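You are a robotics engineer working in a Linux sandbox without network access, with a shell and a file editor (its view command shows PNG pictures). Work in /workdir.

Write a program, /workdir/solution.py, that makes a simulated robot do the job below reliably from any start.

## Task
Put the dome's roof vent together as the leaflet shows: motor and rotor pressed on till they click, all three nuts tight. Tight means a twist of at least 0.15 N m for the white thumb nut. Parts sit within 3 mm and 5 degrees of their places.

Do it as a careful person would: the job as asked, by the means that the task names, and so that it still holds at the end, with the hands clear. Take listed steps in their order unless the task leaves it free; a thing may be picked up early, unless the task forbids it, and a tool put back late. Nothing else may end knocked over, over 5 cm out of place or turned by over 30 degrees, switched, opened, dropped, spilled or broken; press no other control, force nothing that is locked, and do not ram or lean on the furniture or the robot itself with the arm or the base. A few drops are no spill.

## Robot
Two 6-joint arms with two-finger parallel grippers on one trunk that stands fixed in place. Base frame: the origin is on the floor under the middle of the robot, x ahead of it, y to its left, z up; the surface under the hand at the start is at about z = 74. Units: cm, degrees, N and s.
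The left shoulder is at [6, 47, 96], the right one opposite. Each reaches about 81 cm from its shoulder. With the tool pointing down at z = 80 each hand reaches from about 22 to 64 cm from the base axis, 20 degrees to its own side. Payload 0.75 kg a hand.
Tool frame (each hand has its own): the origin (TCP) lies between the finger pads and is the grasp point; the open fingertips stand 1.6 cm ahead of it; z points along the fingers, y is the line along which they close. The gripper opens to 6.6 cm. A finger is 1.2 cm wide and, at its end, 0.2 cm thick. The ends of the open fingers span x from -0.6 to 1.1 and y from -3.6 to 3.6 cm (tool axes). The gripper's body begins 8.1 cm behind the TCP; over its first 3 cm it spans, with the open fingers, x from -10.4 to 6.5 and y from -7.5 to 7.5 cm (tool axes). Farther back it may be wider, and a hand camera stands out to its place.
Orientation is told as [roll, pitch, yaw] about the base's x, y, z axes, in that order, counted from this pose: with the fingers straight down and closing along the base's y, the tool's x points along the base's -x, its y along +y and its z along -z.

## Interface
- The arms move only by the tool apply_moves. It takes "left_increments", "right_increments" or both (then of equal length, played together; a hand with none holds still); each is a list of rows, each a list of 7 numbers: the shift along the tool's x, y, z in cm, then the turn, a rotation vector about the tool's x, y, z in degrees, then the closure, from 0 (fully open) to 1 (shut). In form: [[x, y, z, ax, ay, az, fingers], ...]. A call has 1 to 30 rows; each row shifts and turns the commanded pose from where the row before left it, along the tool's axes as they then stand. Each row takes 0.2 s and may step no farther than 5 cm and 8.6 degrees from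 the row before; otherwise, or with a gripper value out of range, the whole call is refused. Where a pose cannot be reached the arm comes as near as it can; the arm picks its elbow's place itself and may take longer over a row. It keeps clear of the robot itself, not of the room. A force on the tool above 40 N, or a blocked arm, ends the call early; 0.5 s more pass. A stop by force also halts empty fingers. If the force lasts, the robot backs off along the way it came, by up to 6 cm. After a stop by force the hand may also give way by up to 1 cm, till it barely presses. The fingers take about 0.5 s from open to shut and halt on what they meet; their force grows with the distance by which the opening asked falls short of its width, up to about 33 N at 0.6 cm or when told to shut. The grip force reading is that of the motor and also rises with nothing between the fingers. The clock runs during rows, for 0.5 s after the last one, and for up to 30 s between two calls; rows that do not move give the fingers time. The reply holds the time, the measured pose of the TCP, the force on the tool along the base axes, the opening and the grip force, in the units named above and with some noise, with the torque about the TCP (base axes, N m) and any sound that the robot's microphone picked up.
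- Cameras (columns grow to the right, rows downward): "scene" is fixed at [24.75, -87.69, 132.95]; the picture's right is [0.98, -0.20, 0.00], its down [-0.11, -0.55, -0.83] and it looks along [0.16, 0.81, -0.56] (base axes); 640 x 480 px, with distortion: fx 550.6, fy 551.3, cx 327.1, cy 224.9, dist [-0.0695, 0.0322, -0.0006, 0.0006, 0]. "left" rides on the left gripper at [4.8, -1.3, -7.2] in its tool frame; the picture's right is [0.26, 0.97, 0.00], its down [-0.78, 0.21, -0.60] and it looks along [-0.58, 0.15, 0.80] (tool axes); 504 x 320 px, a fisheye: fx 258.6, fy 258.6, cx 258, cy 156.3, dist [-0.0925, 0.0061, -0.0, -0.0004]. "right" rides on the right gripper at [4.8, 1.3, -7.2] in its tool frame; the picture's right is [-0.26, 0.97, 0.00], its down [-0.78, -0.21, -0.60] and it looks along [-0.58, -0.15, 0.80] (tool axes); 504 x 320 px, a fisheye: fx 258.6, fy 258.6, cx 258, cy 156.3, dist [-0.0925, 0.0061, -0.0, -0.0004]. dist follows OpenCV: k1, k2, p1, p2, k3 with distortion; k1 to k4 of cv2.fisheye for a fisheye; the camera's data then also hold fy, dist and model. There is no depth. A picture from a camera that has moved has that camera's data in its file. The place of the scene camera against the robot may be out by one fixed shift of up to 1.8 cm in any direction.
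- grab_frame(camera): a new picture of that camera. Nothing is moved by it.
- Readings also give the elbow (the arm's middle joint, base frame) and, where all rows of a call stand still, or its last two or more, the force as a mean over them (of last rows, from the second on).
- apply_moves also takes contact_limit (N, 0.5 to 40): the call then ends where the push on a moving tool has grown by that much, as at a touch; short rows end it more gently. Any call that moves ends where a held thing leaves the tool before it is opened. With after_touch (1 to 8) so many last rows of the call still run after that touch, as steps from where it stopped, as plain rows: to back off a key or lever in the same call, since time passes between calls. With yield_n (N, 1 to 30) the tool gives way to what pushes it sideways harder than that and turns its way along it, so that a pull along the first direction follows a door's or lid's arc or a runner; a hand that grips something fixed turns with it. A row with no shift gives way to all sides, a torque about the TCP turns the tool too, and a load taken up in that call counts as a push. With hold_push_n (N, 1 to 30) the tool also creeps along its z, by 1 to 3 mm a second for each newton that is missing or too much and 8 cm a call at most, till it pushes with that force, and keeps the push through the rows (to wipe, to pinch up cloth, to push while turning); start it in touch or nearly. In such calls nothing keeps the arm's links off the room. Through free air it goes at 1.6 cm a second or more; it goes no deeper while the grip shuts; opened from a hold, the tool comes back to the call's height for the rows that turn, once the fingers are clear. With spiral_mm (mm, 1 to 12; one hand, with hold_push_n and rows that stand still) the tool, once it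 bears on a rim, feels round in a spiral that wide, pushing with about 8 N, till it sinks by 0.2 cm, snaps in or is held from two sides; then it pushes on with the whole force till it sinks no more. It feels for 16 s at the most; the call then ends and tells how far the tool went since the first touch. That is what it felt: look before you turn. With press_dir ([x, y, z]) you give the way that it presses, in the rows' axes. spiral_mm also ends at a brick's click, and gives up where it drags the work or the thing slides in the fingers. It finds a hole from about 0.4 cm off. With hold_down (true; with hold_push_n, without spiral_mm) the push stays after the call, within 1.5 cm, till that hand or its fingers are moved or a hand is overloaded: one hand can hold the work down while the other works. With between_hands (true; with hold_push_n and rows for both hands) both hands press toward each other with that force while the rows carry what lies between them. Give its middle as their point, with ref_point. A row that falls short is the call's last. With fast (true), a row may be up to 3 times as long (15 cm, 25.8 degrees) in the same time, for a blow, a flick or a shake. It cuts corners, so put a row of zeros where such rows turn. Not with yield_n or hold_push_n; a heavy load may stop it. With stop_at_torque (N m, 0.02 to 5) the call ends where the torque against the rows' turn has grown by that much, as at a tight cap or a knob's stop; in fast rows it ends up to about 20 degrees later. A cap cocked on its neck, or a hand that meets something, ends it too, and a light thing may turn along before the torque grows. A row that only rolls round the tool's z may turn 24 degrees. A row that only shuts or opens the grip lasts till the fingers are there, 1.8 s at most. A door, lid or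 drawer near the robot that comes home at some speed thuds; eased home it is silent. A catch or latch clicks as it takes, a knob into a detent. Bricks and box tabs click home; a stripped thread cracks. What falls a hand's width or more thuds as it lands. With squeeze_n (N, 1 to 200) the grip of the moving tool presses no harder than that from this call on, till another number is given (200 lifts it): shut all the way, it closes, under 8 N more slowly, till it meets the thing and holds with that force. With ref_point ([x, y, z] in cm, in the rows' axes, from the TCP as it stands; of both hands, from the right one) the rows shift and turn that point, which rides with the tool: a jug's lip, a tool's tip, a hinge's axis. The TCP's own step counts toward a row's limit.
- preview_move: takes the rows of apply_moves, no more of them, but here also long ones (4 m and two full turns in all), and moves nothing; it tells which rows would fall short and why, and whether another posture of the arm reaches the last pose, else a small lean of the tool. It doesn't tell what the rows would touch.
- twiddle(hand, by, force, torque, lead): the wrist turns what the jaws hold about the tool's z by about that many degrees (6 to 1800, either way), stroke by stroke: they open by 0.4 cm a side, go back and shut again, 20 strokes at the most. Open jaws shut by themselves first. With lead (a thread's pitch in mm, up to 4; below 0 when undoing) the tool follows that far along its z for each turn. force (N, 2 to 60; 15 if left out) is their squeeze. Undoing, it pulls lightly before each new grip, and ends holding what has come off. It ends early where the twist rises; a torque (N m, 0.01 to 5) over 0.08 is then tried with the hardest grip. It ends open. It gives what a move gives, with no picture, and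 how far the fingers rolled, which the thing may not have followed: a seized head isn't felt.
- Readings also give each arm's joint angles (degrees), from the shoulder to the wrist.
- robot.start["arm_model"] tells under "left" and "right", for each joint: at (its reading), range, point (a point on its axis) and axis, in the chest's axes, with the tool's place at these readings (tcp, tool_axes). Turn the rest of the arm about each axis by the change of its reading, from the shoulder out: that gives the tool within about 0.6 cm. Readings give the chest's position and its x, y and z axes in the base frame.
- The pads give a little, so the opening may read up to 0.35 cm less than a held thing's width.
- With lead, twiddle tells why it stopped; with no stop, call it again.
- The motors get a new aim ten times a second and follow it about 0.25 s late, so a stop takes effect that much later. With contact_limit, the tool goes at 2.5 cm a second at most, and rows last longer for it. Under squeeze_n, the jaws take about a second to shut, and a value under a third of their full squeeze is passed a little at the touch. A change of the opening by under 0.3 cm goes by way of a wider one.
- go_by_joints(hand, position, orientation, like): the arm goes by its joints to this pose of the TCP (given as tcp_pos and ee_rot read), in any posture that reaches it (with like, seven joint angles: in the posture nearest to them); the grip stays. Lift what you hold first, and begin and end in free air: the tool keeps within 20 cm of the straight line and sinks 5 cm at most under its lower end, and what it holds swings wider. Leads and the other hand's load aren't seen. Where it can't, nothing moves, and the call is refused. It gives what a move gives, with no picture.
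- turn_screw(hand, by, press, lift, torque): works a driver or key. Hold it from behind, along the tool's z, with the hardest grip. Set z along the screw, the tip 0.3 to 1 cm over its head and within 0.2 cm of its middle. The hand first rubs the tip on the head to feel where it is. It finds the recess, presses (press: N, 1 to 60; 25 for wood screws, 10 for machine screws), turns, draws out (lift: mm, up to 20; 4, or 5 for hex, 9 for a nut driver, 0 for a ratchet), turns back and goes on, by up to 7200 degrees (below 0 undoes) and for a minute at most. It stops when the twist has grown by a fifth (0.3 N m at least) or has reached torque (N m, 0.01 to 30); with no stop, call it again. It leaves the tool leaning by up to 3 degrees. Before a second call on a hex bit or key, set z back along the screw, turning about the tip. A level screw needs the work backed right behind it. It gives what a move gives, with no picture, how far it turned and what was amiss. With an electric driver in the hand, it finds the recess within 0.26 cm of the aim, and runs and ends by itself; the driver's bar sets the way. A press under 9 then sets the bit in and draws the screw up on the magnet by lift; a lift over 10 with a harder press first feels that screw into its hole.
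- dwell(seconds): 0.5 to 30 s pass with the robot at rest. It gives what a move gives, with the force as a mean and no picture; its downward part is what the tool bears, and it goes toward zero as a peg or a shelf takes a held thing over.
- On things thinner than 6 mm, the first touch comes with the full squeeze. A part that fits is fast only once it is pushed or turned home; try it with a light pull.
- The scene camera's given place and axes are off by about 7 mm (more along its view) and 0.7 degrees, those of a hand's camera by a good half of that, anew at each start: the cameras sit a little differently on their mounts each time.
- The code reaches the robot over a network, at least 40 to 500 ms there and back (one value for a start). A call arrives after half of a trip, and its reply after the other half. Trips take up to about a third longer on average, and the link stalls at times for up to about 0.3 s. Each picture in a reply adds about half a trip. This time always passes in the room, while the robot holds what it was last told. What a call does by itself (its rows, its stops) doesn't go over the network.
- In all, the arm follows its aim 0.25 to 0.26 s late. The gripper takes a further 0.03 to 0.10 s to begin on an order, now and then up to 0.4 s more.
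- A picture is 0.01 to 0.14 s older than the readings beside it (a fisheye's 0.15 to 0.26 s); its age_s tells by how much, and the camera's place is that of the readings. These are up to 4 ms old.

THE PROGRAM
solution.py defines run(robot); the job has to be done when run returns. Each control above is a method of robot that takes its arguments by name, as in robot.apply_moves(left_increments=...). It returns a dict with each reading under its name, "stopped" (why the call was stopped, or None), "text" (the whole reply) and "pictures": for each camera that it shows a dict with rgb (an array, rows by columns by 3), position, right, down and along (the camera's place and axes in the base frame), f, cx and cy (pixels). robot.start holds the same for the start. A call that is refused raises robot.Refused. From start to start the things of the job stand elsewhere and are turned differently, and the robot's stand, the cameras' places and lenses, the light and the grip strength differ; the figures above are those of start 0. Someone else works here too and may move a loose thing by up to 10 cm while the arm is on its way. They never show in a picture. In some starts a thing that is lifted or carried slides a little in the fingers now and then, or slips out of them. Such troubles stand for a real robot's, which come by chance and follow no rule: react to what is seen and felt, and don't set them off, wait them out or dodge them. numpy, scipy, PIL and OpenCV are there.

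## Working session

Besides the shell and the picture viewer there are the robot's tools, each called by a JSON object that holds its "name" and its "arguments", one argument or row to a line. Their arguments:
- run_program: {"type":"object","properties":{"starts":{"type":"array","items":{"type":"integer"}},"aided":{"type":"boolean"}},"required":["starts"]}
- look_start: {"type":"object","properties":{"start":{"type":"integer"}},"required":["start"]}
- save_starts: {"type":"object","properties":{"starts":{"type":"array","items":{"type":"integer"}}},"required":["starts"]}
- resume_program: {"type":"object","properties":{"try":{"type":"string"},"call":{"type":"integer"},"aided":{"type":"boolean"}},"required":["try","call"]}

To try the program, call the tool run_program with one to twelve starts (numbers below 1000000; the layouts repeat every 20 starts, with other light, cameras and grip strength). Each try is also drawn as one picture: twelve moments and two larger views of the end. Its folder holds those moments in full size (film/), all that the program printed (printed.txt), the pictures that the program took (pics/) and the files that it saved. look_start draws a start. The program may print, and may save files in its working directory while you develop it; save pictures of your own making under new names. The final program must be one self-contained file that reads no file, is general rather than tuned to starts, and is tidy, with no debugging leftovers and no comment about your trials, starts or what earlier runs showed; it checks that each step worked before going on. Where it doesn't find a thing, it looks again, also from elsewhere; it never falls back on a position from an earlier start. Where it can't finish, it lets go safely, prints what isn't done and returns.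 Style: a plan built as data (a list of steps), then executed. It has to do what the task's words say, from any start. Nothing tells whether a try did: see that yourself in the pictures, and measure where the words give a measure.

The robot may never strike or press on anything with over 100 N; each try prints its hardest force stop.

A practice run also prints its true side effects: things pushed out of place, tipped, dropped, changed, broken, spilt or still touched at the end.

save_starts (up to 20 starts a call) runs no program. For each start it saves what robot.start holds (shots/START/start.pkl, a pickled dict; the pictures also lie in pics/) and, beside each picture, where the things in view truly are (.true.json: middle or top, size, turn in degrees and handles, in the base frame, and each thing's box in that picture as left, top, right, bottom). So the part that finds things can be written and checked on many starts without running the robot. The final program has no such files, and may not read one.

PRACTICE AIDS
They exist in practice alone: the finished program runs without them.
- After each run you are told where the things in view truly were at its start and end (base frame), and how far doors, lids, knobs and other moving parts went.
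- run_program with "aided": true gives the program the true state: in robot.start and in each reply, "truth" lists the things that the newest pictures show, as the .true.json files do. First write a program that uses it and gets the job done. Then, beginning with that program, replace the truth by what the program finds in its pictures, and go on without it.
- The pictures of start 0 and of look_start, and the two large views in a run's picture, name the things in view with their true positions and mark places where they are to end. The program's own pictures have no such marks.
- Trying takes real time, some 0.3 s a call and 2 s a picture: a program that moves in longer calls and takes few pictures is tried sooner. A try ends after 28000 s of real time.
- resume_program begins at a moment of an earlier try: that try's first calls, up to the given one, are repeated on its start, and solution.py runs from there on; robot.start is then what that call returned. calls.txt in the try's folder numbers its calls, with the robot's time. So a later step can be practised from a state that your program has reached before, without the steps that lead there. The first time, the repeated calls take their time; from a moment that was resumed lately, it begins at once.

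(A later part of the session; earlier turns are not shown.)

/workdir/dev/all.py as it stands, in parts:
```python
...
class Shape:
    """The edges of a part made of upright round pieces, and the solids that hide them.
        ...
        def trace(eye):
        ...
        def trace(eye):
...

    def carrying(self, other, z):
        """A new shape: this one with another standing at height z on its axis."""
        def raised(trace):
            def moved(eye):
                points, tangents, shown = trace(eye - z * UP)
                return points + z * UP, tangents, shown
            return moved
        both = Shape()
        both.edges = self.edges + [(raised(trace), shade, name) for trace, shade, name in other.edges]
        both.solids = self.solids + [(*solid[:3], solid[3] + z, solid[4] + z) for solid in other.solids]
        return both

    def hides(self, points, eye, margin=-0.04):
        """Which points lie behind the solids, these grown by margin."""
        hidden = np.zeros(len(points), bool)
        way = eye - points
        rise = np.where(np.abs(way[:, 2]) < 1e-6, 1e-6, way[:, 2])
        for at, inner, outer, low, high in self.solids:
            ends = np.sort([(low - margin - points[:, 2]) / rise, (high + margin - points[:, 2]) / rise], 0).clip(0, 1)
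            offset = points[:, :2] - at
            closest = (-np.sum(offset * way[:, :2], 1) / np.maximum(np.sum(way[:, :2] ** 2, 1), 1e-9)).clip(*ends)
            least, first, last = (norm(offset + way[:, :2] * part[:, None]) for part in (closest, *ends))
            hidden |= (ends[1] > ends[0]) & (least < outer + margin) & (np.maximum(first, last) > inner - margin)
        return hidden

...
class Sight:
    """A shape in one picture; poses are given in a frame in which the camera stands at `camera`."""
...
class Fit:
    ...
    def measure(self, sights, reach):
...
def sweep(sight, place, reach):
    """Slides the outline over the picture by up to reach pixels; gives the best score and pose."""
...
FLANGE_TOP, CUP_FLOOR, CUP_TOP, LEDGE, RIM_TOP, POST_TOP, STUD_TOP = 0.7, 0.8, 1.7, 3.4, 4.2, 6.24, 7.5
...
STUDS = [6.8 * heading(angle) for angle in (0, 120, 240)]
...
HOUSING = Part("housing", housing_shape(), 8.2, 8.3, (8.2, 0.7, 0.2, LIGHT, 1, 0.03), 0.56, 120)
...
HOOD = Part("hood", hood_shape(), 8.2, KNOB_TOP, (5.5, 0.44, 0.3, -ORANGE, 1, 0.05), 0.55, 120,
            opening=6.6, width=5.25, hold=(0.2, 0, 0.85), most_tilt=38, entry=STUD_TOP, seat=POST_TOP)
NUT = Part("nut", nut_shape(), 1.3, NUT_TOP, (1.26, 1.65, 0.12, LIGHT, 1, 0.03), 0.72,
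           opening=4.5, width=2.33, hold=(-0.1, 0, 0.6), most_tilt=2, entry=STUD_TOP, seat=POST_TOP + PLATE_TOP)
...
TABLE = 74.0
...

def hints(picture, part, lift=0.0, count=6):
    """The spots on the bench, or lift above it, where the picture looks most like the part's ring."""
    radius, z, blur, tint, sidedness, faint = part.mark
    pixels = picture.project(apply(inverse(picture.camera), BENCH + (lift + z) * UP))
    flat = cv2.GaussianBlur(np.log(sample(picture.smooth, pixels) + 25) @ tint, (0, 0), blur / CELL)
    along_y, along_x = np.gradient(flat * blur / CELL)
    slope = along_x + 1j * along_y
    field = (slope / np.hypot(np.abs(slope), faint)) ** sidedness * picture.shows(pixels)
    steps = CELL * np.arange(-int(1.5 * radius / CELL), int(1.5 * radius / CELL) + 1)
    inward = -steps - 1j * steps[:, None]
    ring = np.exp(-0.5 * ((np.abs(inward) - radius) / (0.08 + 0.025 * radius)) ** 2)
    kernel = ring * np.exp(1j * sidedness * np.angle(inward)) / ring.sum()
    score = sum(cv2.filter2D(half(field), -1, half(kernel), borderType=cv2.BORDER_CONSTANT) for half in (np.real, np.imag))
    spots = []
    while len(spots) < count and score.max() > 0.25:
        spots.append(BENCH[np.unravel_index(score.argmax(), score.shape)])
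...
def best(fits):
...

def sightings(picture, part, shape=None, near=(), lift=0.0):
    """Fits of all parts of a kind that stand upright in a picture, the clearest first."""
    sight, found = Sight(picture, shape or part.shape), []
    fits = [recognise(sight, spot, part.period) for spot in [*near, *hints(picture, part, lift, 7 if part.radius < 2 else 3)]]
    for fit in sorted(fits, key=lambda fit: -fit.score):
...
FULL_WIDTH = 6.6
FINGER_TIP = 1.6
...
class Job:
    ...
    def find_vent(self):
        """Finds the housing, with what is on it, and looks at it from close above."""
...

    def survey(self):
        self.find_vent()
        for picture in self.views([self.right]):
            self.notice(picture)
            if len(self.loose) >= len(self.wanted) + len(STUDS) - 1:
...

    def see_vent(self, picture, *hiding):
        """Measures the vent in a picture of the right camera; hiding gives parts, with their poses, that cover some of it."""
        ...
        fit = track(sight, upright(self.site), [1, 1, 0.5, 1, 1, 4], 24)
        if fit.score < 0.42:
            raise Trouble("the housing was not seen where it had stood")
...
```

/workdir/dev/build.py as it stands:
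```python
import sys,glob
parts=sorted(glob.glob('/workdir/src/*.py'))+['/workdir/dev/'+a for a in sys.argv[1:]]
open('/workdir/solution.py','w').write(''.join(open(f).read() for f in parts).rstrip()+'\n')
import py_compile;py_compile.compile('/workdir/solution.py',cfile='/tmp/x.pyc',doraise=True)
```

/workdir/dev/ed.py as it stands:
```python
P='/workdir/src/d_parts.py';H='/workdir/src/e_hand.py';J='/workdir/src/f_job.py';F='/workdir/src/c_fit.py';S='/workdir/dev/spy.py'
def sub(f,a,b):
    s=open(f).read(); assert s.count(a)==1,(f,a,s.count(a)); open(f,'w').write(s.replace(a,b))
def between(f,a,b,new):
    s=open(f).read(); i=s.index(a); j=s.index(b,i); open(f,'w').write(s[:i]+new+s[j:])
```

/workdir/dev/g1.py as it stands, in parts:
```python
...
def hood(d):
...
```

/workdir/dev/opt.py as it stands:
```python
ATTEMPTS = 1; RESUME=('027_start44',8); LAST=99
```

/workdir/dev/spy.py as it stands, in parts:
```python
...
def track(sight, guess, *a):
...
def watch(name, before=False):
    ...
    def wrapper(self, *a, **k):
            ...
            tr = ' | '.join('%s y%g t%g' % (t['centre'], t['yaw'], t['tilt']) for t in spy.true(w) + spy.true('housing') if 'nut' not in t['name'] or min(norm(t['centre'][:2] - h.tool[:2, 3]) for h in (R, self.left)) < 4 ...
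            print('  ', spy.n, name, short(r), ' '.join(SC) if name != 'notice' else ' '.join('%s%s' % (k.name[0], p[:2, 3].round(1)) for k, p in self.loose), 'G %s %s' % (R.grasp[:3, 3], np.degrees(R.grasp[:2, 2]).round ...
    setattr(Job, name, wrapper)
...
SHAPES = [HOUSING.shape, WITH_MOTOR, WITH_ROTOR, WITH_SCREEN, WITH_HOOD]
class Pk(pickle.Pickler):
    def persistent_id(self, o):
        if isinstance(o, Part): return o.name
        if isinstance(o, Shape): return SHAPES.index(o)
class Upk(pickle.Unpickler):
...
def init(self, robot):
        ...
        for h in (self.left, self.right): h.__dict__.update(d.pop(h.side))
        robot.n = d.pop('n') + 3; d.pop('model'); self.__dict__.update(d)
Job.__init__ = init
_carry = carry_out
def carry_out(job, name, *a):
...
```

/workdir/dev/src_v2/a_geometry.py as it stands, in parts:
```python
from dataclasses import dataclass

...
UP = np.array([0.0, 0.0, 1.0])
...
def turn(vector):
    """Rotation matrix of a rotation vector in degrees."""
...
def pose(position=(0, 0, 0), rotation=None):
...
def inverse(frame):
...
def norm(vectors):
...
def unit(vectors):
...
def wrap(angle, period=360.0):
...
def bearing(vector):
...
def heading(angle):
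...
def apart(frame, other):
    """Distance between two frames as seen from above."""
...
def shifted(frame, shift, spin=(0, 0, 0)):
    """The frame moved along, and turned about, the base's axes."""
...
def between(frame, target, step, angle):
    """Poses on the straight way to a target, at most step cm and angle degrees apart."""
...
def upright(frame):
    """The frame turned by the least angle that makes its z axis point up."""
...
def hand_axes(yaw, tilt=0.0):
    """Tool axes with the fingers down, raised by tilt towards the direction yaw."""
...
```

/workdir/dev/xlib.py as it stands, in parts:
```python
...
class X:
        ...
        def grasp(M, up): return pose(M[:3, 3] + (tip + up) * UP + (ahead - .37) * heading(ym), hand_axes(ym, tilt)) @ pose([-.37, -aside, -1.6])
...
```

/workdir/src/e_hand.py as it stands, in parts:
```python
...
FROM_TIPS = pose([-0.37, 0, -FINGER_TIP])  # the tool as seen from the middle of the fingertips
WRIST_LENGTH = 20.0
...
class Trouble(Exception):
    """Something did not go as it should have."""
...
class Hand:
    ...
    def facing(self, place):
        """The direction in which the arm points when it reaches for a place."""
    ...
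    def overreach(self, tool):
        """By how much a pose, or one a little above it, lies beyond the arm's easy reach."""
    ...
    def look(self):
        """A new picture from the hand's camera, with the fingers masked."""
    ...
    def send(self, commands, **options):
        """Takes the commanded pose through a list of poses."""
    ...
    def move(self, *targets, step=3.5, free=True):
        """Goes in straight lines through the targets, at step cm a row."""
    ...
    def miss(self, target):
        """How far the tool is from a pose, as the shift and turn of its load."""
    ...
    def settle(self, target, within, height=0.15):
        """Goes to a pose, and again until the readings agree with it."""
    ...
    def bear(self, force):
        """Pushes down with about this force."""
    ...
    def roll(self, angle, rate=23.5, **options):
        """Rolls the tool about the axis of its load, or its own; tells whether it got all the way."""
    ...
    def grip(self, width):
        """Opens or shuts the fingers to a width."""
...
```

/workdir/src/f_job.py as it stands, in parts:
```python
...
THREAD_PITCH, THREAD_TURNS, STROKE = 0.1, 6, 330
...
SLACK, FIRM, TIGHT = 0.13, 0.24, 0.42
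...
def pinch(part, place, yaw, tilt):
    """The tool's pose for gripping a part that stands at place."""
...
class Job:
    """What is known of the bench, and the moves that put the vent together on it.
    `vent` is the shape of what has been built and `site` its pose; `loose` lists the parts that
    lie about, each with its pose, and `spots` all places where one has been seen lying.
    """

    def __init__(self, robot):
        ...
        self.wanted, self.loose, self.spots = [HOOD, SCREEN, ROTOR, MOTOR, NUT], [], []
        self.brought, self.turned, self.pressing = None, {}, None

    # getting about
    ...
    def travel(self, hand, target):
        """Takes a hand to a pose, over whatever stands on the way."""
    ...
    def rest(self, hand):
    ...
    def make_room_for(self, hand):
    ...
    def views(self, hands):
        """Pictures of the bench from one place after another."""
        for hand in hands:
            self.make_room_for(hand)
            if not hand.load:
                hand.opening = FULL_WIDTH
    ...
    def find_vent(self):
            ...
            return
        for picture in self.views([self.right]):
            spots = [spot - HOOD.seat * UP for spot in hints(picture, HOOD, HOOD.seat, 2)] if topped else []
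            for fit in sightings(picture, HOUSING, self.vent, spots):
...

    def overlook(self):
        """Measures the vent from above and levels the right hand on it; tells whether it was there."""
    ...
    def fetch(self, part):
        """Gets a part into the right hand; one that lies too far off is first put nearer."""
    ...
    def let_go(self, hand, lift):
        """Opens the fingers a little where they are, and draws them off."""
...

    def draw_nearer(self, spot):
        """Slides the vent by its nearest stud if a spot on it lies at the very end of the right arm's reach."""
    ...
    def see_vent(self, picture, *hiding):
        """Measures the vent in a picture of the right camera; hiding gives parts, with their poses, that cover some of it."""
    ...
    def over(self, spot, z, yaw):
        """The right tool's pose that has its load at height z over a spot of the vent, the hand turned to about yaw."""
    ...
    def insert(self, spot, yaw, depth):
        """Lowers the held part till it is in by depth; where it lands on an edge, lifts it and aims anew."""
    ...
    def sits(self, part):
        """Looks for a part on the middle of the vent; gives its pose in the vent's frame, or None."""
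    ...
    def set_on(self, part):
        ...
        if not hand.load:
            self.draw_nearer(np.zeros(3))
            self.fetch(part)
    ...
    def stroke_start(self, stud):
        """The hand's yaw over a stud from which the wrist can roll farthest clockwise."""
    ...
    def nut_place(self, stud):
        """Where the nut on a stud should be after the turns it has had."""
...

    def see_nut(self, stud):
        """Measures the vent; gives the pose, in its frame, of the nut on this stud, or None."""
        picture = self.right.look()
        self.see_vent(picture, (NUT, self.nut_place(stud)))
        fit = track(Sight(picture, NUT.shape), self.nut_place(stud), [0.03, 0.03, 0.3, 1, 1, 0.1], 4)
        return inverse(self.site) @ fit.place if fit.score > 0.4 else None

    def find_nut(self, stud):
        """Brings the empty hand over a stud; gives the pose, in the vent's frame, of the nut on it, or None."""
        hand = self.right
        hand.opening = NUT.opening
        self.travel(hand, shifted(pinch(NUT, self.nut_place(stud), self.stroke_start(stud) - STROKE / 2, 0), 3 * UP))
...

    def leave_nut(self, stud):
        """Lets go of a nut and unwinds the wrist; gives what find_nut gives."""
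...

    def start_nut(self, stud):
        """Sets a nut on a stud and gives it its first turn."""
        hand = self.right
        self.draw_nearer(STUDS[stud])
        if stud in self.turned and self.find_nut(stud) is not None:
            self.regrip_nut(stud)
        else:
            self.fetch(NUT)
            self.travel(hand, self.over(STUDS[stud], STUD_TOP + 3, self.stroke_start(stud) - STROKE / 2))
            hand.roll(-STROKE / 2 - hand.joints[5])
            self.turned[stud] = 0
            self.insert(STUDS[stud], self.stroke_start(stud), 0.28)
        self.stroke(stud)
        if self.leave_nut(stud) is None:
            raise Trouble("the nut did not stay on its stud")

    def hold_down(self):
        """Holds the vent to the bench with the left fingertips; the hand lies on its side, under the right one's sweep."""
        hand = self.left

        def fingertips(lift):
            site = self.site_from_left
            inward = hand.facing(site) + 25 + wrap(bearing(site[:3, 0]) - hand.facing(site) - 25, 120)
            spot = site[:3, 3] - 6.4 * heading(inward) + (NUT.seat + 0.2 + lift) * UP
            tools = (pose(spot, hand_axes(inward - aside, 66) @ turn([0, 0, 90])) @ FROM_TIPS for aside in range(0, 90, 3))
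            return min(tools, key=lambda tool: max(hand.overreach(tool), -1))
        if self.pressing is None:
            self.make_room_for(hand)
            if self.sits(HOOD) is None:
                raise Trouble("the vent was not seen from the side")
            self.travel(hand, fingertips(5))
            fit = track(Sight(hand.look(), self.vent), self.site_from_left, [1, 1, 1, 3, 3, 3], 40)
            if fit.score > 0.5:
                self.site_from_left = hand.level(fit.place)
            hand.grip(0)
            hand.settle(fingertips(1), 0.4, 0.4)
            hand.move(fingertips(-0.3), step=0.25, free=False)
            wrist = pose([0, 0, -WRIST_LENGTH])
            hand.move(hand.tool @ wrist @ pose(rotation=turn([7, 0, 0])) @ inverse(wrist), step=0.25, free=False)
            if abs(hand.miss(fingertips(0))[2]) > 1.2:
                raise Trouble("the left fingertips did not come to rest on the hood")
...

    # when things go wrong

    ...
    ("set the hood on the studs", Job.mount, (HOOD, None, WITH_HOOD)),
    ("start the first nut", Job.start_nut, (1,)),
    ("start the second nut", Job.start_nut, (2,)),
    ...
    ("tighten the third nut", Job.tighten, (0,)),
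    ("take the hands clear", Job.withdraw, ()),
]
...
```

```bash
cd /workdir && cp -r src dev/src_v3 && cat > /tmp/e2.py <<'EOF'
import sys; sys.path.insert(0,'/workdir/dev')
from ed import *
A='/workdir/src/a_geometry.py'
sub(A,'import dataclass','import dataclass, replace')
between(F,'    def carrying(','    def hides(','''    def carrying(self, other, at):
        """A new shape: this one with another standing at a point of it."""
        def placed(trace):
            def moved(eye):
                points, tangents, shown = trace(eye - at)
                return points + at, tangents, shown
            return moved
        both = Shape()
        both.edges = self.edges + [(placed(trace), shade, name) for trace, shade, name in other.edges]
        both.solids = self.solids + [(middle + at[:2], inner, outer, low + at[2], high + at[2])
                                     for middle, inner, outer, low, high in other.solids]
        return both

''')
for n in ('MOTOR','ROTOR','SCREEN','HOOD'): sub(P,', %s.seat)\n'%n,', %s.seat * UP)\n'%n)
sub(P,'def sightings(picture, part, shape=None, near=(), lift=0.0):','def sightings(picture, part, near=()):')
sub(P,'Sight(picture, shape or part.shape), []','Sight(picture, part.shape), []')
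sub(P,'hints(picture, part, lift, 7 if','hints(picture, part, 0, 7 if')
sub(P,'def hints(picture, part, lift=0.0, count=6):','def hints(picture, part, lift, count):')
sub(J,'''    lie about, each with its pose, and `spots` all places where one has been seen lying.
''','''    lie about, each with its pose, and `spots` all places where one has been seen lying.
    `turned` tells for each stud how far its nut has been turned, and `tight` which ones are done.
''')
sub(J,'''        self.brought, self.turned, self.pressing = None, {}, None
''','''        self.brought, self.turned, self.tight = None, {}, []
        self.home, self.pressing = None, None
''')
between(J,'''        for picture in self.views([self.right]):
            spots =''','    def overlook(','''        vent = replace(HOUSING, shape=self.vent, period=360 if len(self.tight) % len(STUDS) else HOUSING.period)
        for picture in self.views([self.right]):
            spots = [spot - HOOD.seat * UP for spot in hints(picture, HOOD, HOOD.seat, 2)] if topped else []
            for fit in sightings(picture, vent, spots):
                self.site = self.numbered(upright(fit.place), vent.period)
                if self.overlook():
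                    return
        raise Trouble("the housing was not found")

    def numbered(self, site, period):
        """A pose of the housing, turned so that each stud keeps its number; at first the one away from the left arm gets 0."""
        change = bearing(site[:3, 0]) - (self.left.facing(site) - 20 if self.site is None else bearing(self.site[:3, 0]))
        return site @ pose(rotation=turn([0, 0, wrap(change, period) - change]))

''')
between(J,'    def draw_nearer(','            self.make_room_for(hand)\n            hand.opening = NUT.opening','''    def draw_nearer(self):
        """Slides the vent by its nearest stud if it stands at the very end of the right arm's reach."""
        hand = self.right

        def at(point):
            place = upright(self.site @ pose(point + (NUT.seat - 0.35) * UP))
            return pinch(NUT, place, hand.facing(place), 0)
        for _ in range(3):
            beyond = hand.overreach(at(np.zeros(3)))
            if beyond < 1:
                return
            near = min(STUDS, key=lambda stud: hand.overreach(at(stud)))
            way = -(beyond + 1) * heading(hand.facing(self.site))
''')
sub(J,'self.draw_nearer(np.zeros(3))','self.draw_nearer()')
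between(J,'    def see_nut(','    def find_nut(','''    def see_nut(self, stud):
        """Measures the vent, which may have swung about this stud; gives the pose, in its frame, of the nut there, or None."""
        picture, nut = self.right.look(), self.nut_place(stud)
        sight = Sight(picture, self.vent, covers=[(NUT.shape, nut)])
        swung = [upright(self.site) @ pose(STUDS[stud], turn([0, 0, angle])) @ pose(-STUDS[stud]) for angle in range(-60, 61, 4)]
        self.site = max(swung, key=lambda site: sweep(sight, site, 12)[0])
        self.see_vent(picture, (NUT, nut))
        fit = track(Sight(picture, NUT.shape), self.nut_place(stud), [0.03, 0.03, 0.3, 1, 1, 0.1], 4)
        return inverse(self.site) @ fit.place if fit.score > 0.4 else None

''')
between(J,'    def leave_nut(','    # when things go wrong','''    def start_nut(self, stud):
        """Sets a nut on a stud and gives it its first turn."""
        hand = self.right
        self.draw_nearer()
        if not self.turned:
            self.home = upright(self.site)
        if stud in self.turned and self.find_nut(stud) is not None:
            self.grip_nut(stud)
        else:
            self.fetch(NUT)
            self.travel(hand, self.over(STUDS[stud], STUD_TOP + 3, self.stroke_start(stud) - STROKE / 2))
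            hand.roll(-STROKE / 2 - hand.joints[5])
            self.turned[stud] = 0
            self.insert(STUDS[stud], self.stroke_start(stud), 0.28)
        self.stroke(stud)
        self.grip_nut(stud)

    def hold_down(self, stud):
        """Holds the vent to the bench with the left fingertips, across the hood from a stud and clear of the right hand."""
        hand = self.left
        if self.pressing is not None:
            if hand.command is not self.pressing:
                hand.send(between(hand.command, self.pressing, 0.5, 2)[:-1] + [self.pressing])
            return
        if self.sits(HOOD) is None:
            raise Trouble("the vent was not seen from the side")
        across = unit(self.site[:3, :3] @ STUDS[stud])
        spot = self.site_from_left[:3, 3] - 5.7 * heading(bearing(across)) + (NUT.seat + 0.7) * UP
        yaws = np.linspace(bearing(across), bearing(spot - hand.arm.shoulder), 20)
        tool = min((pose(spot, hand_axes(yaw, 64)) @ FROM_TIPS for yaw in yaws), key=lambda tool: max(hand.overreach(tool), -1))
        hand.opening = 0
        self.travel(hand, shifted(tool, 4 * UP))
        hand.settle(shifted(tool, 1.2 * UP), 0.4, 0.4)
        wrist = pose(-WRIST_LENGTH * UP)
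        for nod in range(3, 13, 2):
            target = tool @ wrist @ pose(rotation=turn([0, nod, 0])) @ inverse(wrist)
            hand.move(target, step=0.4, free=False)
            if hand.miss(target)[2] < -1.5:
                self.pressing = hand.command
                return
        raise Trouble("the left fingertips did not come to rest on the hood")

    def lift_off(self):
        """Takes the left fingertips off the hood."""
        self.pressing = None
        if self.left.tool[2, 3] < TABLE + 9.5:
            self.left.move(shifted(self.left.tool, 4 * UP), step=1)

    def grip_nut(self, stud):
        """Takes a fresh grip on the nut on a stud, with the wrist rolled back; gives the height at which the nut was seen."""
        hand = self.right
        if hand.load:
            hand.bear(0)
            hand.grip(NUT.opening)
        elif apart(hand.tool, self.nut_place(stud)) > 2:
            self.find_nut(stud)
        hand.roll(-STROKE / 2 - hand.joints[5])
        for _ in range(4):
            nut = self.see_nut(stud)
            if nut is None:
                raise Trouble("the nut was not seen on its stud")
            target = pinch(NUT, self.nut_place(stud), self.stroke_start(stud), 0)
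            far = norm(hand.miss(target)[:3]) > 0.7
            hand.settle(target, 0.15, 0.2)
            if not far:
                break
        hand.grip(0)
        if abs(hand.width - NUT.width) > 0.3:
            raise Trouble("the fingers did not close on the nut")
        hand.load, hand.grasp, hand.caught = NUT, inverse(hand.tool) @ self.nut_place(stud), True
        hand.grasp[1, 3] = 0
        return nut[2, 3]

    def stroke(self, stud):
        """Turns the held nut as far as the wrist goes, slowly near the thread's end; tells whether it ran freely."""
        hand, first, turns = self.right, self.right.joints[5], self.turned[stud] / 360
        hand.bear(2 if 0.5 < turns < THREAD_TURNS + 1 else 7)
        free = hand.roll(STROKE / 2 - first, 23.5 if turns < THREAD_TURNS - 1.2 else 10, stop_at_torque=FIRM)
        self.turned[stud] += hand.joints[5] - first
        return free and hand.twist < SLACK

    def wring(self, stud):
        """Turns the held nut on slowly, as far as one grip keeps its hold; gives the highest twist that it stood."""
        hand, twists = self.right, [0.0]
        hand.bear(4)
        while len(twists) <= 4 and twists[-1] < TIGHT:
            hand.roll(14, 1.5)
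            self.turned[stud] += 14
            twists.append(hand.twist)
        return max(twists)

    def tighten(self, stud):
        """Screws a nut down till it has stood a firm twist in three grips, or in two if one reached the full measure."""
        if not self.right.load:
            self.start_nut(stud)
        free, proofs, heights = True, 0, []
        for _ in range(THREAD_TURNS + 12):
            if self.pressing is not None or not free or self.turned[stud] / 360 > THREAD_TURNS - 1.6:
                self.hold_down(stud)
            twist = 0.0 if free else self.wring(stud)
            proofs += (twist > FIRM) + (twist > TIGHT)
            free = twist < SLACK and self.stroke(stud)
            heights.append(self.grip_nut(stud))
            if proofs >= 3 and min(heights[-3:]) < NUT.seat + 0.25:
                self.tight.append(stud)
                self.vent = self.vent.carrying(NUT.shape, STUDS[stud] + NUT.seat * UP)
                return
        raise Trouble("the nut did not come tight on the hood")

    def turn_vent(self, stud, angle):
        """Slides the vent round by a tight nut, the way that tightens it, till it stands turned by this angle."""
        hand, goal = self.right, self.home @ pose(rotation=turn([0, 0, -angle]))
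        self.lift_off()
        self.rest(self.left)
        for _ in range(4):
            spin = min(wrap(bearing(goal[:3, 0]) - bearing(self.site[:3, 0]) + 155) - 155, 0)
            if spin > -12 and apart(goal, self.site) < 2 and not hand.load:
                return
            if not hand.load:
                self.grip_nut(stud)
            site, way = self.site, (goal - self.site)[:3, 3] * [1, 1, 0]
            places = [shifted(site, share * way, share * spin * UP) for share in np.linspace(0, 1, 24)]
            hand.move(*[shifted(place @ inverse(site) @ hand.tool, -0.1 * UP) for place in places], free=False)
            self.site = upright(hand.tool @ hand.grasp @ inverse(self.nut_place(stud)) @ site)
            self.let_go(hand, 3)
            if self.see_nut(stud) is None:
                raise Trouble("the vent was not seen after its turn")
        raise Trouble("the vent did not turn with the hand")

''')
sub(J,'''        self.pressing = None
        for hand in (self.left, self.right):''','''        if self.pressing is not None:
            self.lift_off()
        for hand in (self.left, self.right):''')
between(J,'    ("start the first nut"','    ("take the hands clear"','''    ("start the first nut", Job.start_nut, (0,)),
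    ("tighten the first nut", Job.tighten, (0,)),
    ("turn the second stud to the front", Job.turn_vent, (0, 105)),
    ("start the second nut", Job.start_nut, (1,)),
    ("tighten the second nut", Job.tighten, (1,)),
    ("turn the third stud to the front", Job.turn_vent, (1, 225)),
    ("start the third nut", Job.start_nut, (2,)),
    ("tighten the third nut", Job.tighten, (2,)),
    ("turn the vent on till it stands as it stood", Job.turn_vent, (2, 360)),
''')
EOF
python3 /tmp/e2.py; grep -n "sightings\|hints(" src/*.py | cut -c1-160
```

```text
src/d_parts.py:118:def hints(picture, part, lift, count):
src/d_parts.py:192:def sightings(picture, part, near=()):
src/d_parts.py:195:    fits = [recognise(sight, spot, part.period) for spot in [*near, *hints(picture, part, 0, 7 if part.radius < 2 else 3)]]
src/f_job.py:82:            for place in (upright(fit.place) for fit in sightings(picture, part)):
src/f_job.py:100:            spots = [spot - HOOD.seat * UP for spot in hints(picture, HOOD, HOOD.seat, 2)] if topped else []
src/f_job.py:101:            for fit in sightings(picture, vent, spots):
src/f_job.py:183:        place = next((fit.place for fit in sightings(picture, part, near=[place[:3, 3]]) if apart(fit.place, place) < 3), None)
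```

```bash
cd /workdir && cat > /tmp/e3.py <<'EOF'
import sys; sys.path.insert(0,'/workdir/dev')
from ed import *
between(J,'    def see_vent(','        if fit.score < 0.42:','''    def see_vent(self, picture, *hiding, pivot=None):
        """Measures the vent in a picture of the right camera.

        hiding gives parts, with their poses, that cover some of it; pivot a point about which it may have swung.
        """
        sight, spread = Sight(picture, self.vent, covers=[(part.cover, place) for part, place in hiding]), [1, 1, 0.5, 1, 1, 4]
        fit = track(sight, upright(self.site), spread, 24)
        if pivot is not None and fit.score < 0.75:
            swings = (pose(pivot, turn([0, 0, angle])) @ pose(-pivot) for angle in range(-60, 61, 5))
            fit = best(track(sight, upright(self.site) @ swung, spread, 24) for swung in swings)
''')
between(J,'    def see_nut(','        fit = track(Sight(picture, NUT.shape)','''    def see_nut(self, stud):
        """Measures the vent; gives the pose, in its frame, of the nut on this stud, or None."""
        picture = self.right.look()
        self.see_vent(picture, (NUT, self.nut_place(stud)), pivot=STUDS[stud])
''')
between(J,'    def start_nut(','    def hold_down(','''    def start_nut(self, stud):
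        """Sets a nut on a stud, unless one is there, and gives it its first turn; ends with a fresh grip on it."""
        hand = self.right
        self.draw_nearer()
        if not self.turned:
            self.home = upright(self.site)
        if stud not in self.turned or self.find_nut(stud) is None:
            self.fetch(NUT)
            self.travel(hand, self.over(STUDS[stud], STUD_TOP + 3, self.stroke_start(stud) - STROKE / 2))
            hand.roll(-STROKE / 2 - hand.joints[5])
            self.turned[stud] = 0
            self.insert(STUDS[stud], self.stroke_start(stud), 0.28)
            self.stroke(stud)
        self.grip_nut(stud)

''')
sub(S,"if isinstance(o, Shape): return SHAPES.index(o)","if isinstance(o, Shape): return SHAPES.index(o) if o in SHAPES else 4")
sub(S,"self.__dict__.update(d)\n","self.__dict__.update(d)\n        for k in self.tight: self.vent = self.vent.carrying(NUT.shape, STUDS[k] + NUT.seat * UP)\n")
sub(S,"'L%.0f R%.0f z%.2f' % (self.left.force[2], R.force[2], R.tool[2, 3] - TABLE - NUT.seat - FINGER_TIP)","'L%.0f R%.0f z%.2f tw%.2f %.0f' % (self.left.force[2], R.force[2], R.tool[2, 3] - TABLE - NUT.seat - FINGER_TIP, R.twist, self.turned[a[0]])")
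EOF
python3 /tmp/e3.py; echo "ATTEMPTS = 1; RESUME=('026_start44',5); LAST=99" > dev/opt.py; python3 dev/build.py spy.py opt.py; python3 -m pyflakes dev/all.py 2>/dev/null | head
```

```text
(no output)
```

{"name": "resume_program", "arguments": {
  "try": "026_start44",
  "call": 151,
  "aided": true
}}

```text
start 44: the program ran to its end; ended at 810 s after 405 calls; force stops 0; side effects: none; picture: runs/036_start44/film.png
truly, at the start (base frame, cm): vent housing middle [48.2, -14.2, 77.8], turned -90.0 degrees; insect screen middle [52.7, -33.6, 75.4], turned -91.0 degrees; solar hood middle [50.7, 5.8, 75.0], turned -90.0 degrees; fan motor middle [28.0, -18.3, 75.7], turned -65.0 degrees; fan rotor middle [34.7, -35.8, 75.0], turned -119.0 degrees; white thumb nut middle [39.8, -1.0, 74.8], turned -95.0 degrees; white thumb nut middle [32.0, 1.0, 74.8], turned -80.0 degrees; white thumb nut middle [31.4, -5.7, 74.8], turned -67.0 degrees; brass post middle [35.7, -59.2, 79.8], turned -90.0 degrees; brass post middle [40.7, -59.2, 79.8], turned -90.0 degrees; green mosaic pane middle [54.7, -52.9, 79.4], turned 0.0 degrees; yellow mosaic pane middle [54.7, -56.5, 79.4], turned 0.0 degrees; brass post middle [35.7, -64.2, 79.8], turned -90.0 degrees; brass post middle [40.7, -64.2, 79.8], turned -90.0 degrees; vent leaflet middle [72.0, -31.2, 87.3], turned -90.0 degrees; purple mosaic pane middle [54.7, -60.1, 79.4], turned 0.0 degrees
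truly, at the end (base frame, cm): vent housing middle [48.5, -13.6, 77.8], turned -87.0 degrees; insect screen middle [48.5, -13.6, 78.8], turned -76.0 degrees; solar hood middle [48.5, -13.7, 81.2], turned -87.0 degrees; white thumb nut middle [44.7, -7.9, 81.5], turned -173.0 degrees; white thumb nut middle [55.3, -13.2, 81.5], turned 38.0 degrees; white thumb nut middle [45.4, -19.7, 81.5], turned -17.0 degrees; brass post middle [35.7, -59.2, 79.8], turned -90.0 degrees; brass post middle [40.7, -59.2, 79.8], turned -90.0 degrees; brass post middle [35.7, -64.2, 79.8], turned -90.0 degrees; brass post middle [40.7, -64.2, 79.8], turned -90.0 degrees; green mosaic pane middle [54.7, -52.9, 79.4], turned 0.0 degrees; yellow mosaic pane middle [54.7, -56.5, 79.4], turned 0.0 degrees; post holder middle [38.2, -64.2, 74.9], turned -90.0 degrees; brass post middle [35.7, -69.2, 79.8], turned -90.0 degrees; brass post middle [40.7, -69.2, 79.8], turned -90.0 degrees; purple mosaic pane middle [54.7, -60.1, 79.4], turned 0.0 degrees
truly, parts that move: dome door turns from 0 (shut) to 95 (open) degrees: 0 at the start, 0 to 0 on the way, 0 at the end
The vent is put together.
 real 1565 cpu 16
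```

```bash
cd /workdir; cat > dev/n.py <<'EOF'
import sys,re,glob
# compact view of the nut phase
for d in sorted(glob.glob('/workdir/runs/%s*'%sys.argv[1])):
    print('#',d); on=False; row=[]
    for l in open(d+'/out.txt'):
        on|='first nut' in l
        if not on: continue
        h=re.findall(r'\[([\d.-]+), ([\d.-]+), ([\d.]+)\] y([\d-]+) t(\d+)',l.split('TRUE')[-1]) if 'TRUE' in l else []
        hs=' '.join('h%s'%x[3] for x in h if float(x[2])<79 and float(x[2])>77); ns=' '.join('n%s/%s'%(x[2][1:],x[3]) for x in h if float(x[2])>80)
        w=l.split()
        if l.startswith('=='): print(' '.join(row)); row=[l.strip()+':']
        elif l.startswith('CHECK'): row.append('[ck%s call %s t%s r%s]'%(w[1],w[2],w[4],w[6]))
        elif ' see_nut ' in l:
            s=re.findall(r'(\d\.\d\d)/\d+',l); z=re.search(r' ([\d.]+) *\] y',l.split('TRUE')[0])
            if len(sys.argv)>2: row.append('(%s%s %s z%s)'%(max(s[:-1] or ['0'])[1:],'*' if len(s)>3 else '',s[-1][1:],z and z.group(1)))
        elif ' stroke ' in l or ' wring ' in l: row.append('| %s%s %s %s %s'%(w[1][0].upper(),{'True':'','False':'!'}.get(w[2],w[2]),ns,hs,' '.join(w[-5:])))
        elif l[0].isalpha() or w[0]=='!': row.append('<'+re.sub(r"\{'stopped': 'stopped in row \d+ \(right hand\): the torque.*",'tq',l.strip())[:140]+'>')
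    print(' '.join(row))
EOF
python3 dev/n.py 036 v
```

```text
# /workdir/runs/036_start44

== start the first nut: | S n2.0/120 h-90 L-1 R16 z0.89 tw-0.01 330 (.86 .70 z7.04) [ck6 call 183 t213.0 r75]
== tighten the first nut: | S n1.9/153 h-91 L-1 R12 z0.90 tw0.03 659 (.86 .69 z6.98) | S n1.8/-177 h-91 L-1 R12 z0.87 tw-0.00 988 (.86 .69 z6.9) | S n1.7/-148 h-91 L-0 R14 z0.65 tw0.00 1318 (.87 .67 z6.85) | S n1.6/-116 h-92 L-1 R8 z0.87 tw-0.00 1647 (.86 .72 z6.73) | S n1.5/-85 h-92 L13 R13 z0.77 tw-0.00 1976 (.86 .76 z6.61) <! 236 304.6 apply_moves tq> | S! n1.5/22 h-92 L3 R5 z0.64 tw-0.22 2226 (.87 .72 z6.61) | W0.34 n1.5/-7 h-92 L12 R5 z0.65 tw0.34 2282 (.86 .70 z6.58) | W0.44 n1.5/-23 h-92 L13 R5 z0.62 tw0.44 2310 (.85 .70 z6.63) [ck7 call 265 t347.2 r449]
== turn the second stud to the front: (.85* .68 z6.59) (.80 .76 z6.61) (.86 .71 z6.65) (.79* .74 z6.61) (.84 .72 z6.56) (.86 .67 z6.66) (.84 .75 z6.67) [ck8 call 295 t397.7 r535]
== start the second nut: | S n2.0/76 h169 L-1 R14 z0.87 tw0.04 329 (.90 .68 z7.07) [ck9 call 330 t442.1 r590]
== tighten the second nut: | S n1.9/118 h169 L-0 R13 z0.99 tw0.05 659 (.90 .65 z6.92) | S n1.8/151 h168 L-1 R15 z0.96 tw0.03 988 (.91 .64 z6.87) | S n1.7/-179 h168 L-0 R13 z0.58 tw-0.01 1317 (.89 .67 z6.78) | S n1.6/-150 h167 L-0 R13 z0.81 tw0.05 1646 (.91 .70 z6.72) | S n1.5/-115 h166 L12 R12 z0.68 tw0.03 1975 (.88 .66 z6.59) <! 379 529.5 apply_moves tq> | S! n1.5/0 h166 L2 R1 z0.49 tw-0.23 2243 (.87 .53 z6.53) | W0.41 n1.5/-53 h165 L10 R11 z0.56 tw0.41 2299 (.86 .68 z6.57) | W0.42 n1.5/-69 h165 L12 R9 z0.47 tw0.42 2327 (.88 .68 z6.55) [ck10 call 408 t571.4 r934]
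== turn the third stud to the front: (.88* .49 z6.38) (.84 .71 z6.74) (.86 .69 z6.7) (.83 .73 z6.76) [ck11 call 426 t606.1 r1025]
== start the third nut: | S n2.0/91 h48 L-0 R16 z0.97 tw0.02 330 (.86 .74 z7.15) [ck12 call 466 t655.0 r1097]
== tighten the third nut: | S n1.9/121 h48 L-0 R12 z1.14 tw-0.02 659 (.84 .80 z7.08) | S n1.8/155 h48 L0 R12 z0.62 tw-0.00 988 (.85 .77 z6.94) | S n1.7/-174 h48 L0 R10 z0.81 tw0.02 1318 (.84 .75 z6.85) | S n1.6/-145 h48 L1 R13 z0.81 tw0.01 1647 (.87 .72 z6.78) | S n1.5/-107 h48 L12 R12 z0.68 tw0.01 1976 (.82 .74 z6.7) <! 515 740.6 apply_moves tq> | S! n1.5/19 h48 L2 R4 z0.56 tw-0.20 2224 (.83 .72 z6.63) (.82 .73 z6.63) | W0.36 n1.5/-11 h47 L12 R6 z0.71 tw0.36 2280 (.83 .74 z6.69) | W0.42 n1.5/-39 h47 L13 R6 z0.80 tw0.42 2322 (.82 .73 z6.64) [ck13 call 545 t786.8 r1516]
== turn the vent on till it stands as it stood: (.86 .65 z6.53) [ck14 call 552 t802.1 r1559]
== take the hands clear: <The vent is put together.>
```

View /workdir/runs/036_start44/film.png

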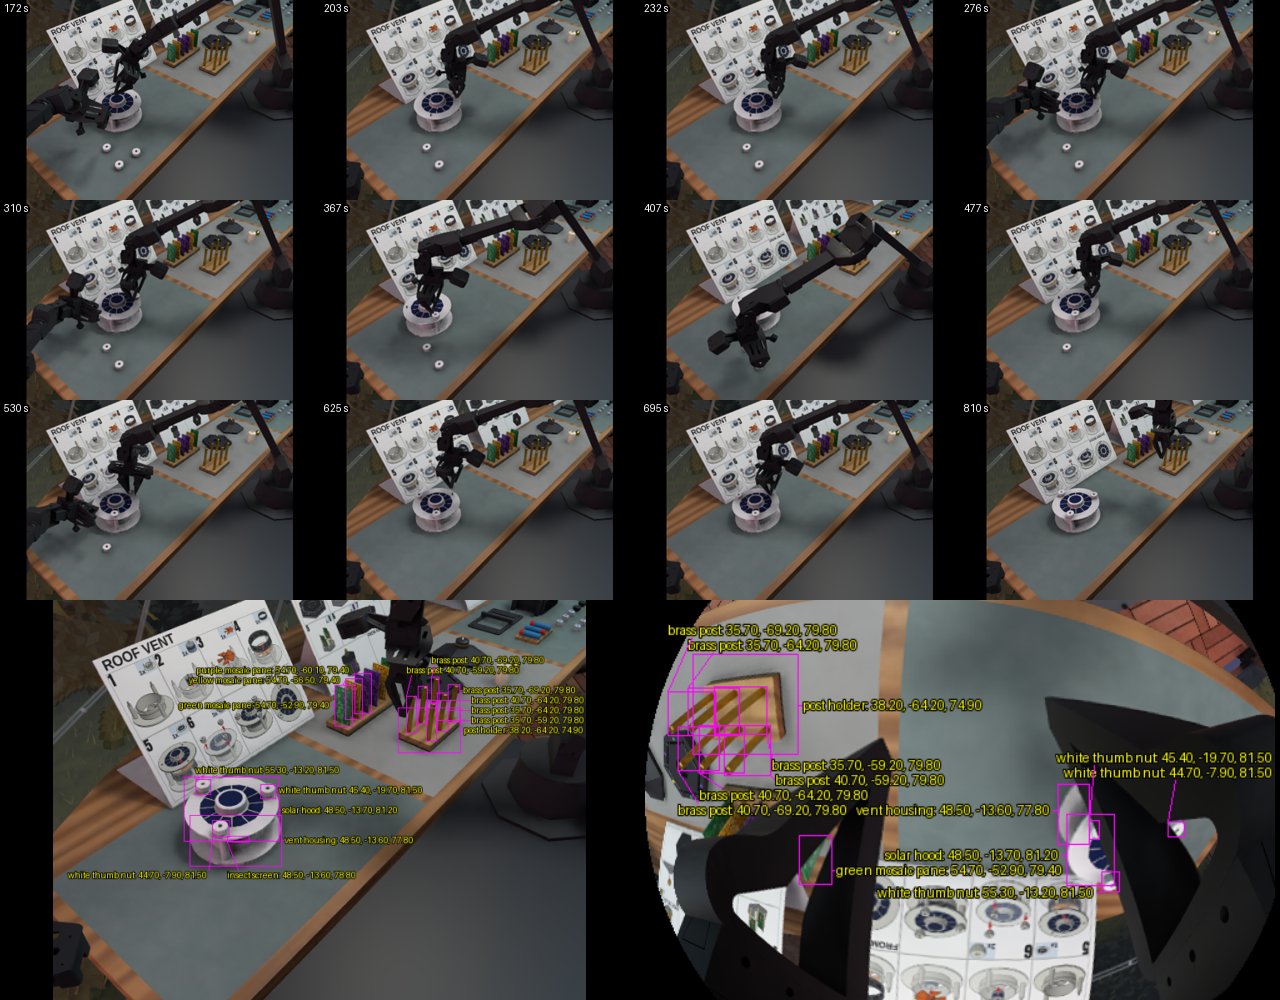

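```bash
cd /workdir && grep -A9 "== turn the" runs/036_start44/out.txt | grep "see_nut\|==" | sed -e 's/see_nut.*TRUE//' | cut -c1-120; grep -B1 "turn_vent/move" runs/036_start44/moves.txt | sed -e 's/, / /g' | cut -c1-190
```

```text
== turn the second stud to the front
   272  [42.8, -8.6, 81.5] y-96 t0 | [49.4, -10.4, 77.8] y-165 t0 
   274  [42.8, -8.6, 81.5] y-96 t0 | [49.4, -10.4, 77.8] y-165 t0 
   278  [42.8, -8.6, 81.5] y-96 t0 | [49.4, -10.4, 77.8] y-165 t0 
   284  [43.1, -8.8, 81.5] y-104 t0 | [49.3, -11.5, 77.8] y-174 t0 
   286  [43.1, -8.8, 81.5] y-104 t0 | [49.3, -11.5, 77.8] y-174 t0 
   289  [43.1, -8.8, 81.5] y-104 t0 | [49.3, -11.5, 77.8] y-174 t0 
== turn the third stud to the front
   415  [43.1, -9.1, 81.5] y-163 t0 | [49.5, -11.2, 77.8] y72 t0 
   417  [43.1, -9.1, 81.5] y-163 t0 | [49.5, -11.2, 77.8] y72 t0 
   420  [43.1, -9.1, 81.5] y-163 t0 | [49.5, -11.2, 77.8] y72 t0 
   426  [43.3, -9.3, 81.5] y173 t0 | [48.3, -13.8, 77.8] y48 t0 
== start the third nut
== turn the vent on till it stands as it stood
   552  [44.7, -7.9, 81.5] y-173 t0 | [48.5, -13.6, 77.8] y-87 t0 
== take the hands clear
267 353.5 rest/travel/move l ents=18 [27.29 29.21 96.95] [2.9 0.7 -45.8] F [3.7 -5.4 0.2] T [-0.13 -0.15 -0.01] w 0.0 24.3 
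268 359.0 carry_out/turn_vent/move r ents=24 [43.09 -8.96 82.75] [1.4 2.5 102.1] F [-10.2 -8.2 1.4] T [0.17 -0.2 0.26] w 2.23 30.9 
--
279 372.0 turn_vent/grip_nut/grip r ents=1 [42.98 -9.09 82.89] [2.0 -1.9 -148.4] F [-0.8 -1.4 -0.6] T [0.17 -0.09 0.03] w 2.38 31.2 
280 377.5 carry_out/turn_vent/move r ents=24 [43.22 -9.24 82.9] [2.3 -0.6 -175.5] F [-7.1 -4.9 0.5] T [-0.04 0.06 0.23] w 2.22 31.0 
--
290 388.0 turn_vent/grip_nut/grip r ents=1 [43.27 -9.33 82.76] [2.3 -1.4 -148.7] F [1.0 0.6 -1.0] T [-0.12 -0.16 0.0] w 2.38 30.8 
291 393.5 carry_out/turn_vent/move r ents=24 [43.32 -9.57 82.73] [2.7 -0.4 -166.9] F [6.3 6.9 -4.5] T [-0.08 -0.03 0.28] w 2.38 31.1 
--
410 577.5 rest/travel/move l ents=18 [27.12 29.28 97.05] [3.1 1.3 -45.5] F [2.4 -2.1 0.5] T [-0.05 -0.07 0.0] w 0.0 23.1 
411 583.0 carry_out/turn_vent/move r ents=24 [43.4 -9.19 82.81] [-0.5 2.8 81.6] F [-9.6 -8.0 -0.3] T [0.08 -0.31 0.12] w 2.23 31.0 
--
421 596.3 turn_vent/grip_nut/grip r ents=1 [43.28 -9.45 82.83] [1.9 -2.0 -149.0] F [-4.4 -6.2 -0.2] T [0.06 0.01 0.0] w 2.26 31.0 
422 601.8 carry_out/turn_vent/move r ents=24 [43.46 -9.75 82.81] [2.2 -0.3 -172.5] F [11.4 10.2 -2.0] T [-0.25 0.15 0.34] w 2.26 30.7 
--
547 793.2 rest/travel/move l ents=18 [27.1 29.28 96.97] [3.2 1.4 -45.5] F [2.6 -1.0 -1.1] T [-0.13 -0.09 -0.04] w 0.0 24.4 
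548 798.7 carry_out/turn_vent/move r ents=24 [45.03 -8.27 82.9] [-1.2 3.1 63.4] F [-8.0 -8.8 -0.1] T [-0.04 -0.16 0.25] w 2.32 31.0 
```

```bash
cd /workdir && cat > /tmp/e4.py <<'EOF'
import sys; sys.path.insert(0,'/workdir/dev')
from ed import *
between(J,'    def turn_vent(','    # when things go wrong','''    def turn_vent(self, angle):
        """Turns the vent on the spot, by the hood's knob, till it stands at this angle to how it first stood."""
        hand = self.right

        def knob(lift):
            place = upright(self.site @ pose((HOOD.seat + lift) * UP))
            return pinch(HOOD, place, hand.facing(place) - spin / 2, 0)
        self.lift_off()
        if hand.load:
            self.let_go(hand, 3)
        for _ in range(4):
            spin = wrap(self.first_yaw + angle - bearing(self.site[:3, 0]))
            if abs(spin) < 12:
                return
            self.make_room_for(hand)
            hand.roll(spin / 2 - hand.joints[5])
            hand.opening = FULL_WIDTH
            self.travel(hand, knob(3))
            for lift in (2, 0):
                self.see_vent(hand.look())
                hand.settle(knob(lift), 0.2, 0.2)
            self.clasp(HOOD, self.site @ pose(HOOD.seat * UP))
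            hand.roll(-spin, 8)
            self.site = upright(hand.tool @ hand.grasp) @ pose(-HOOD.seat * UP)
            self.let_go(hand, 4)
            self.find_vent()
        raise Trouble("the vent did not turn with the hand")

''')
sub(J,'''        hand.grip(0)
        if abs(hand.width - NUT.width) > 0.3:
            raise Trouble("the fingers did not close on the nut")
        hand.load, hand.grasp, hand.caught = NUT, inverse(hand.tool) @ self.nut_place(stud), True
        hand.grasp[1, 3] = 0
''','''        self.clasp(NUT, self.nut_place(stud))
''')
sub(J,'''    def grip_nut(self, stud):''','''    def clasp(self, part, place):
        """Shuts the right hand on a part that sits on the vent."""
        hand = self.right
        hand.grip(0)
        if abs(hand.width - part.width) > 0.3:
            raise Trouble(f"the fingers did not close on the {part.name}")
        hand.load, hand.grasp, hand.caught = part, inverse(hand.tool) @ place, True
        hand.grasp[1, 3] = 0

    def grip_nut(self, stud):''')
sub(J,'self.home, self.pressing = None, None','self.first_yaw, self.pressing = None, None')
sub(J,'''        if not self.turned:
            self.home = upright(self.site)
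''','')
sub(J,'''    def survey(self):
        self.find_vent()
''','''    def survey(self):
        self.find_vent()
        self.first_yaw = bearing(self.site[:3, 0])
''')
sub(J,'Job.turn_vent, (0, 105)','Job.turn_vent, (-105,)')
sub(J,'Job.turn_vent, (1, 225)','Job.turn_vent, (-225,)')
sub(J,'("turn the vent on till it stands as it stood", Job.turn_vent, (2, 360))','("turn the vent to how it first stood", Job.turn_vent, (0,))')
EOF
python3 /tmp/e4.py; echo "ATTEMPTS = 4" > dev/opt.py; python3 dev/build.py spy.py opt.py; python3 -m pyflakes dev/all.py 2>/dev/null | head
```

```text
(no output)
```

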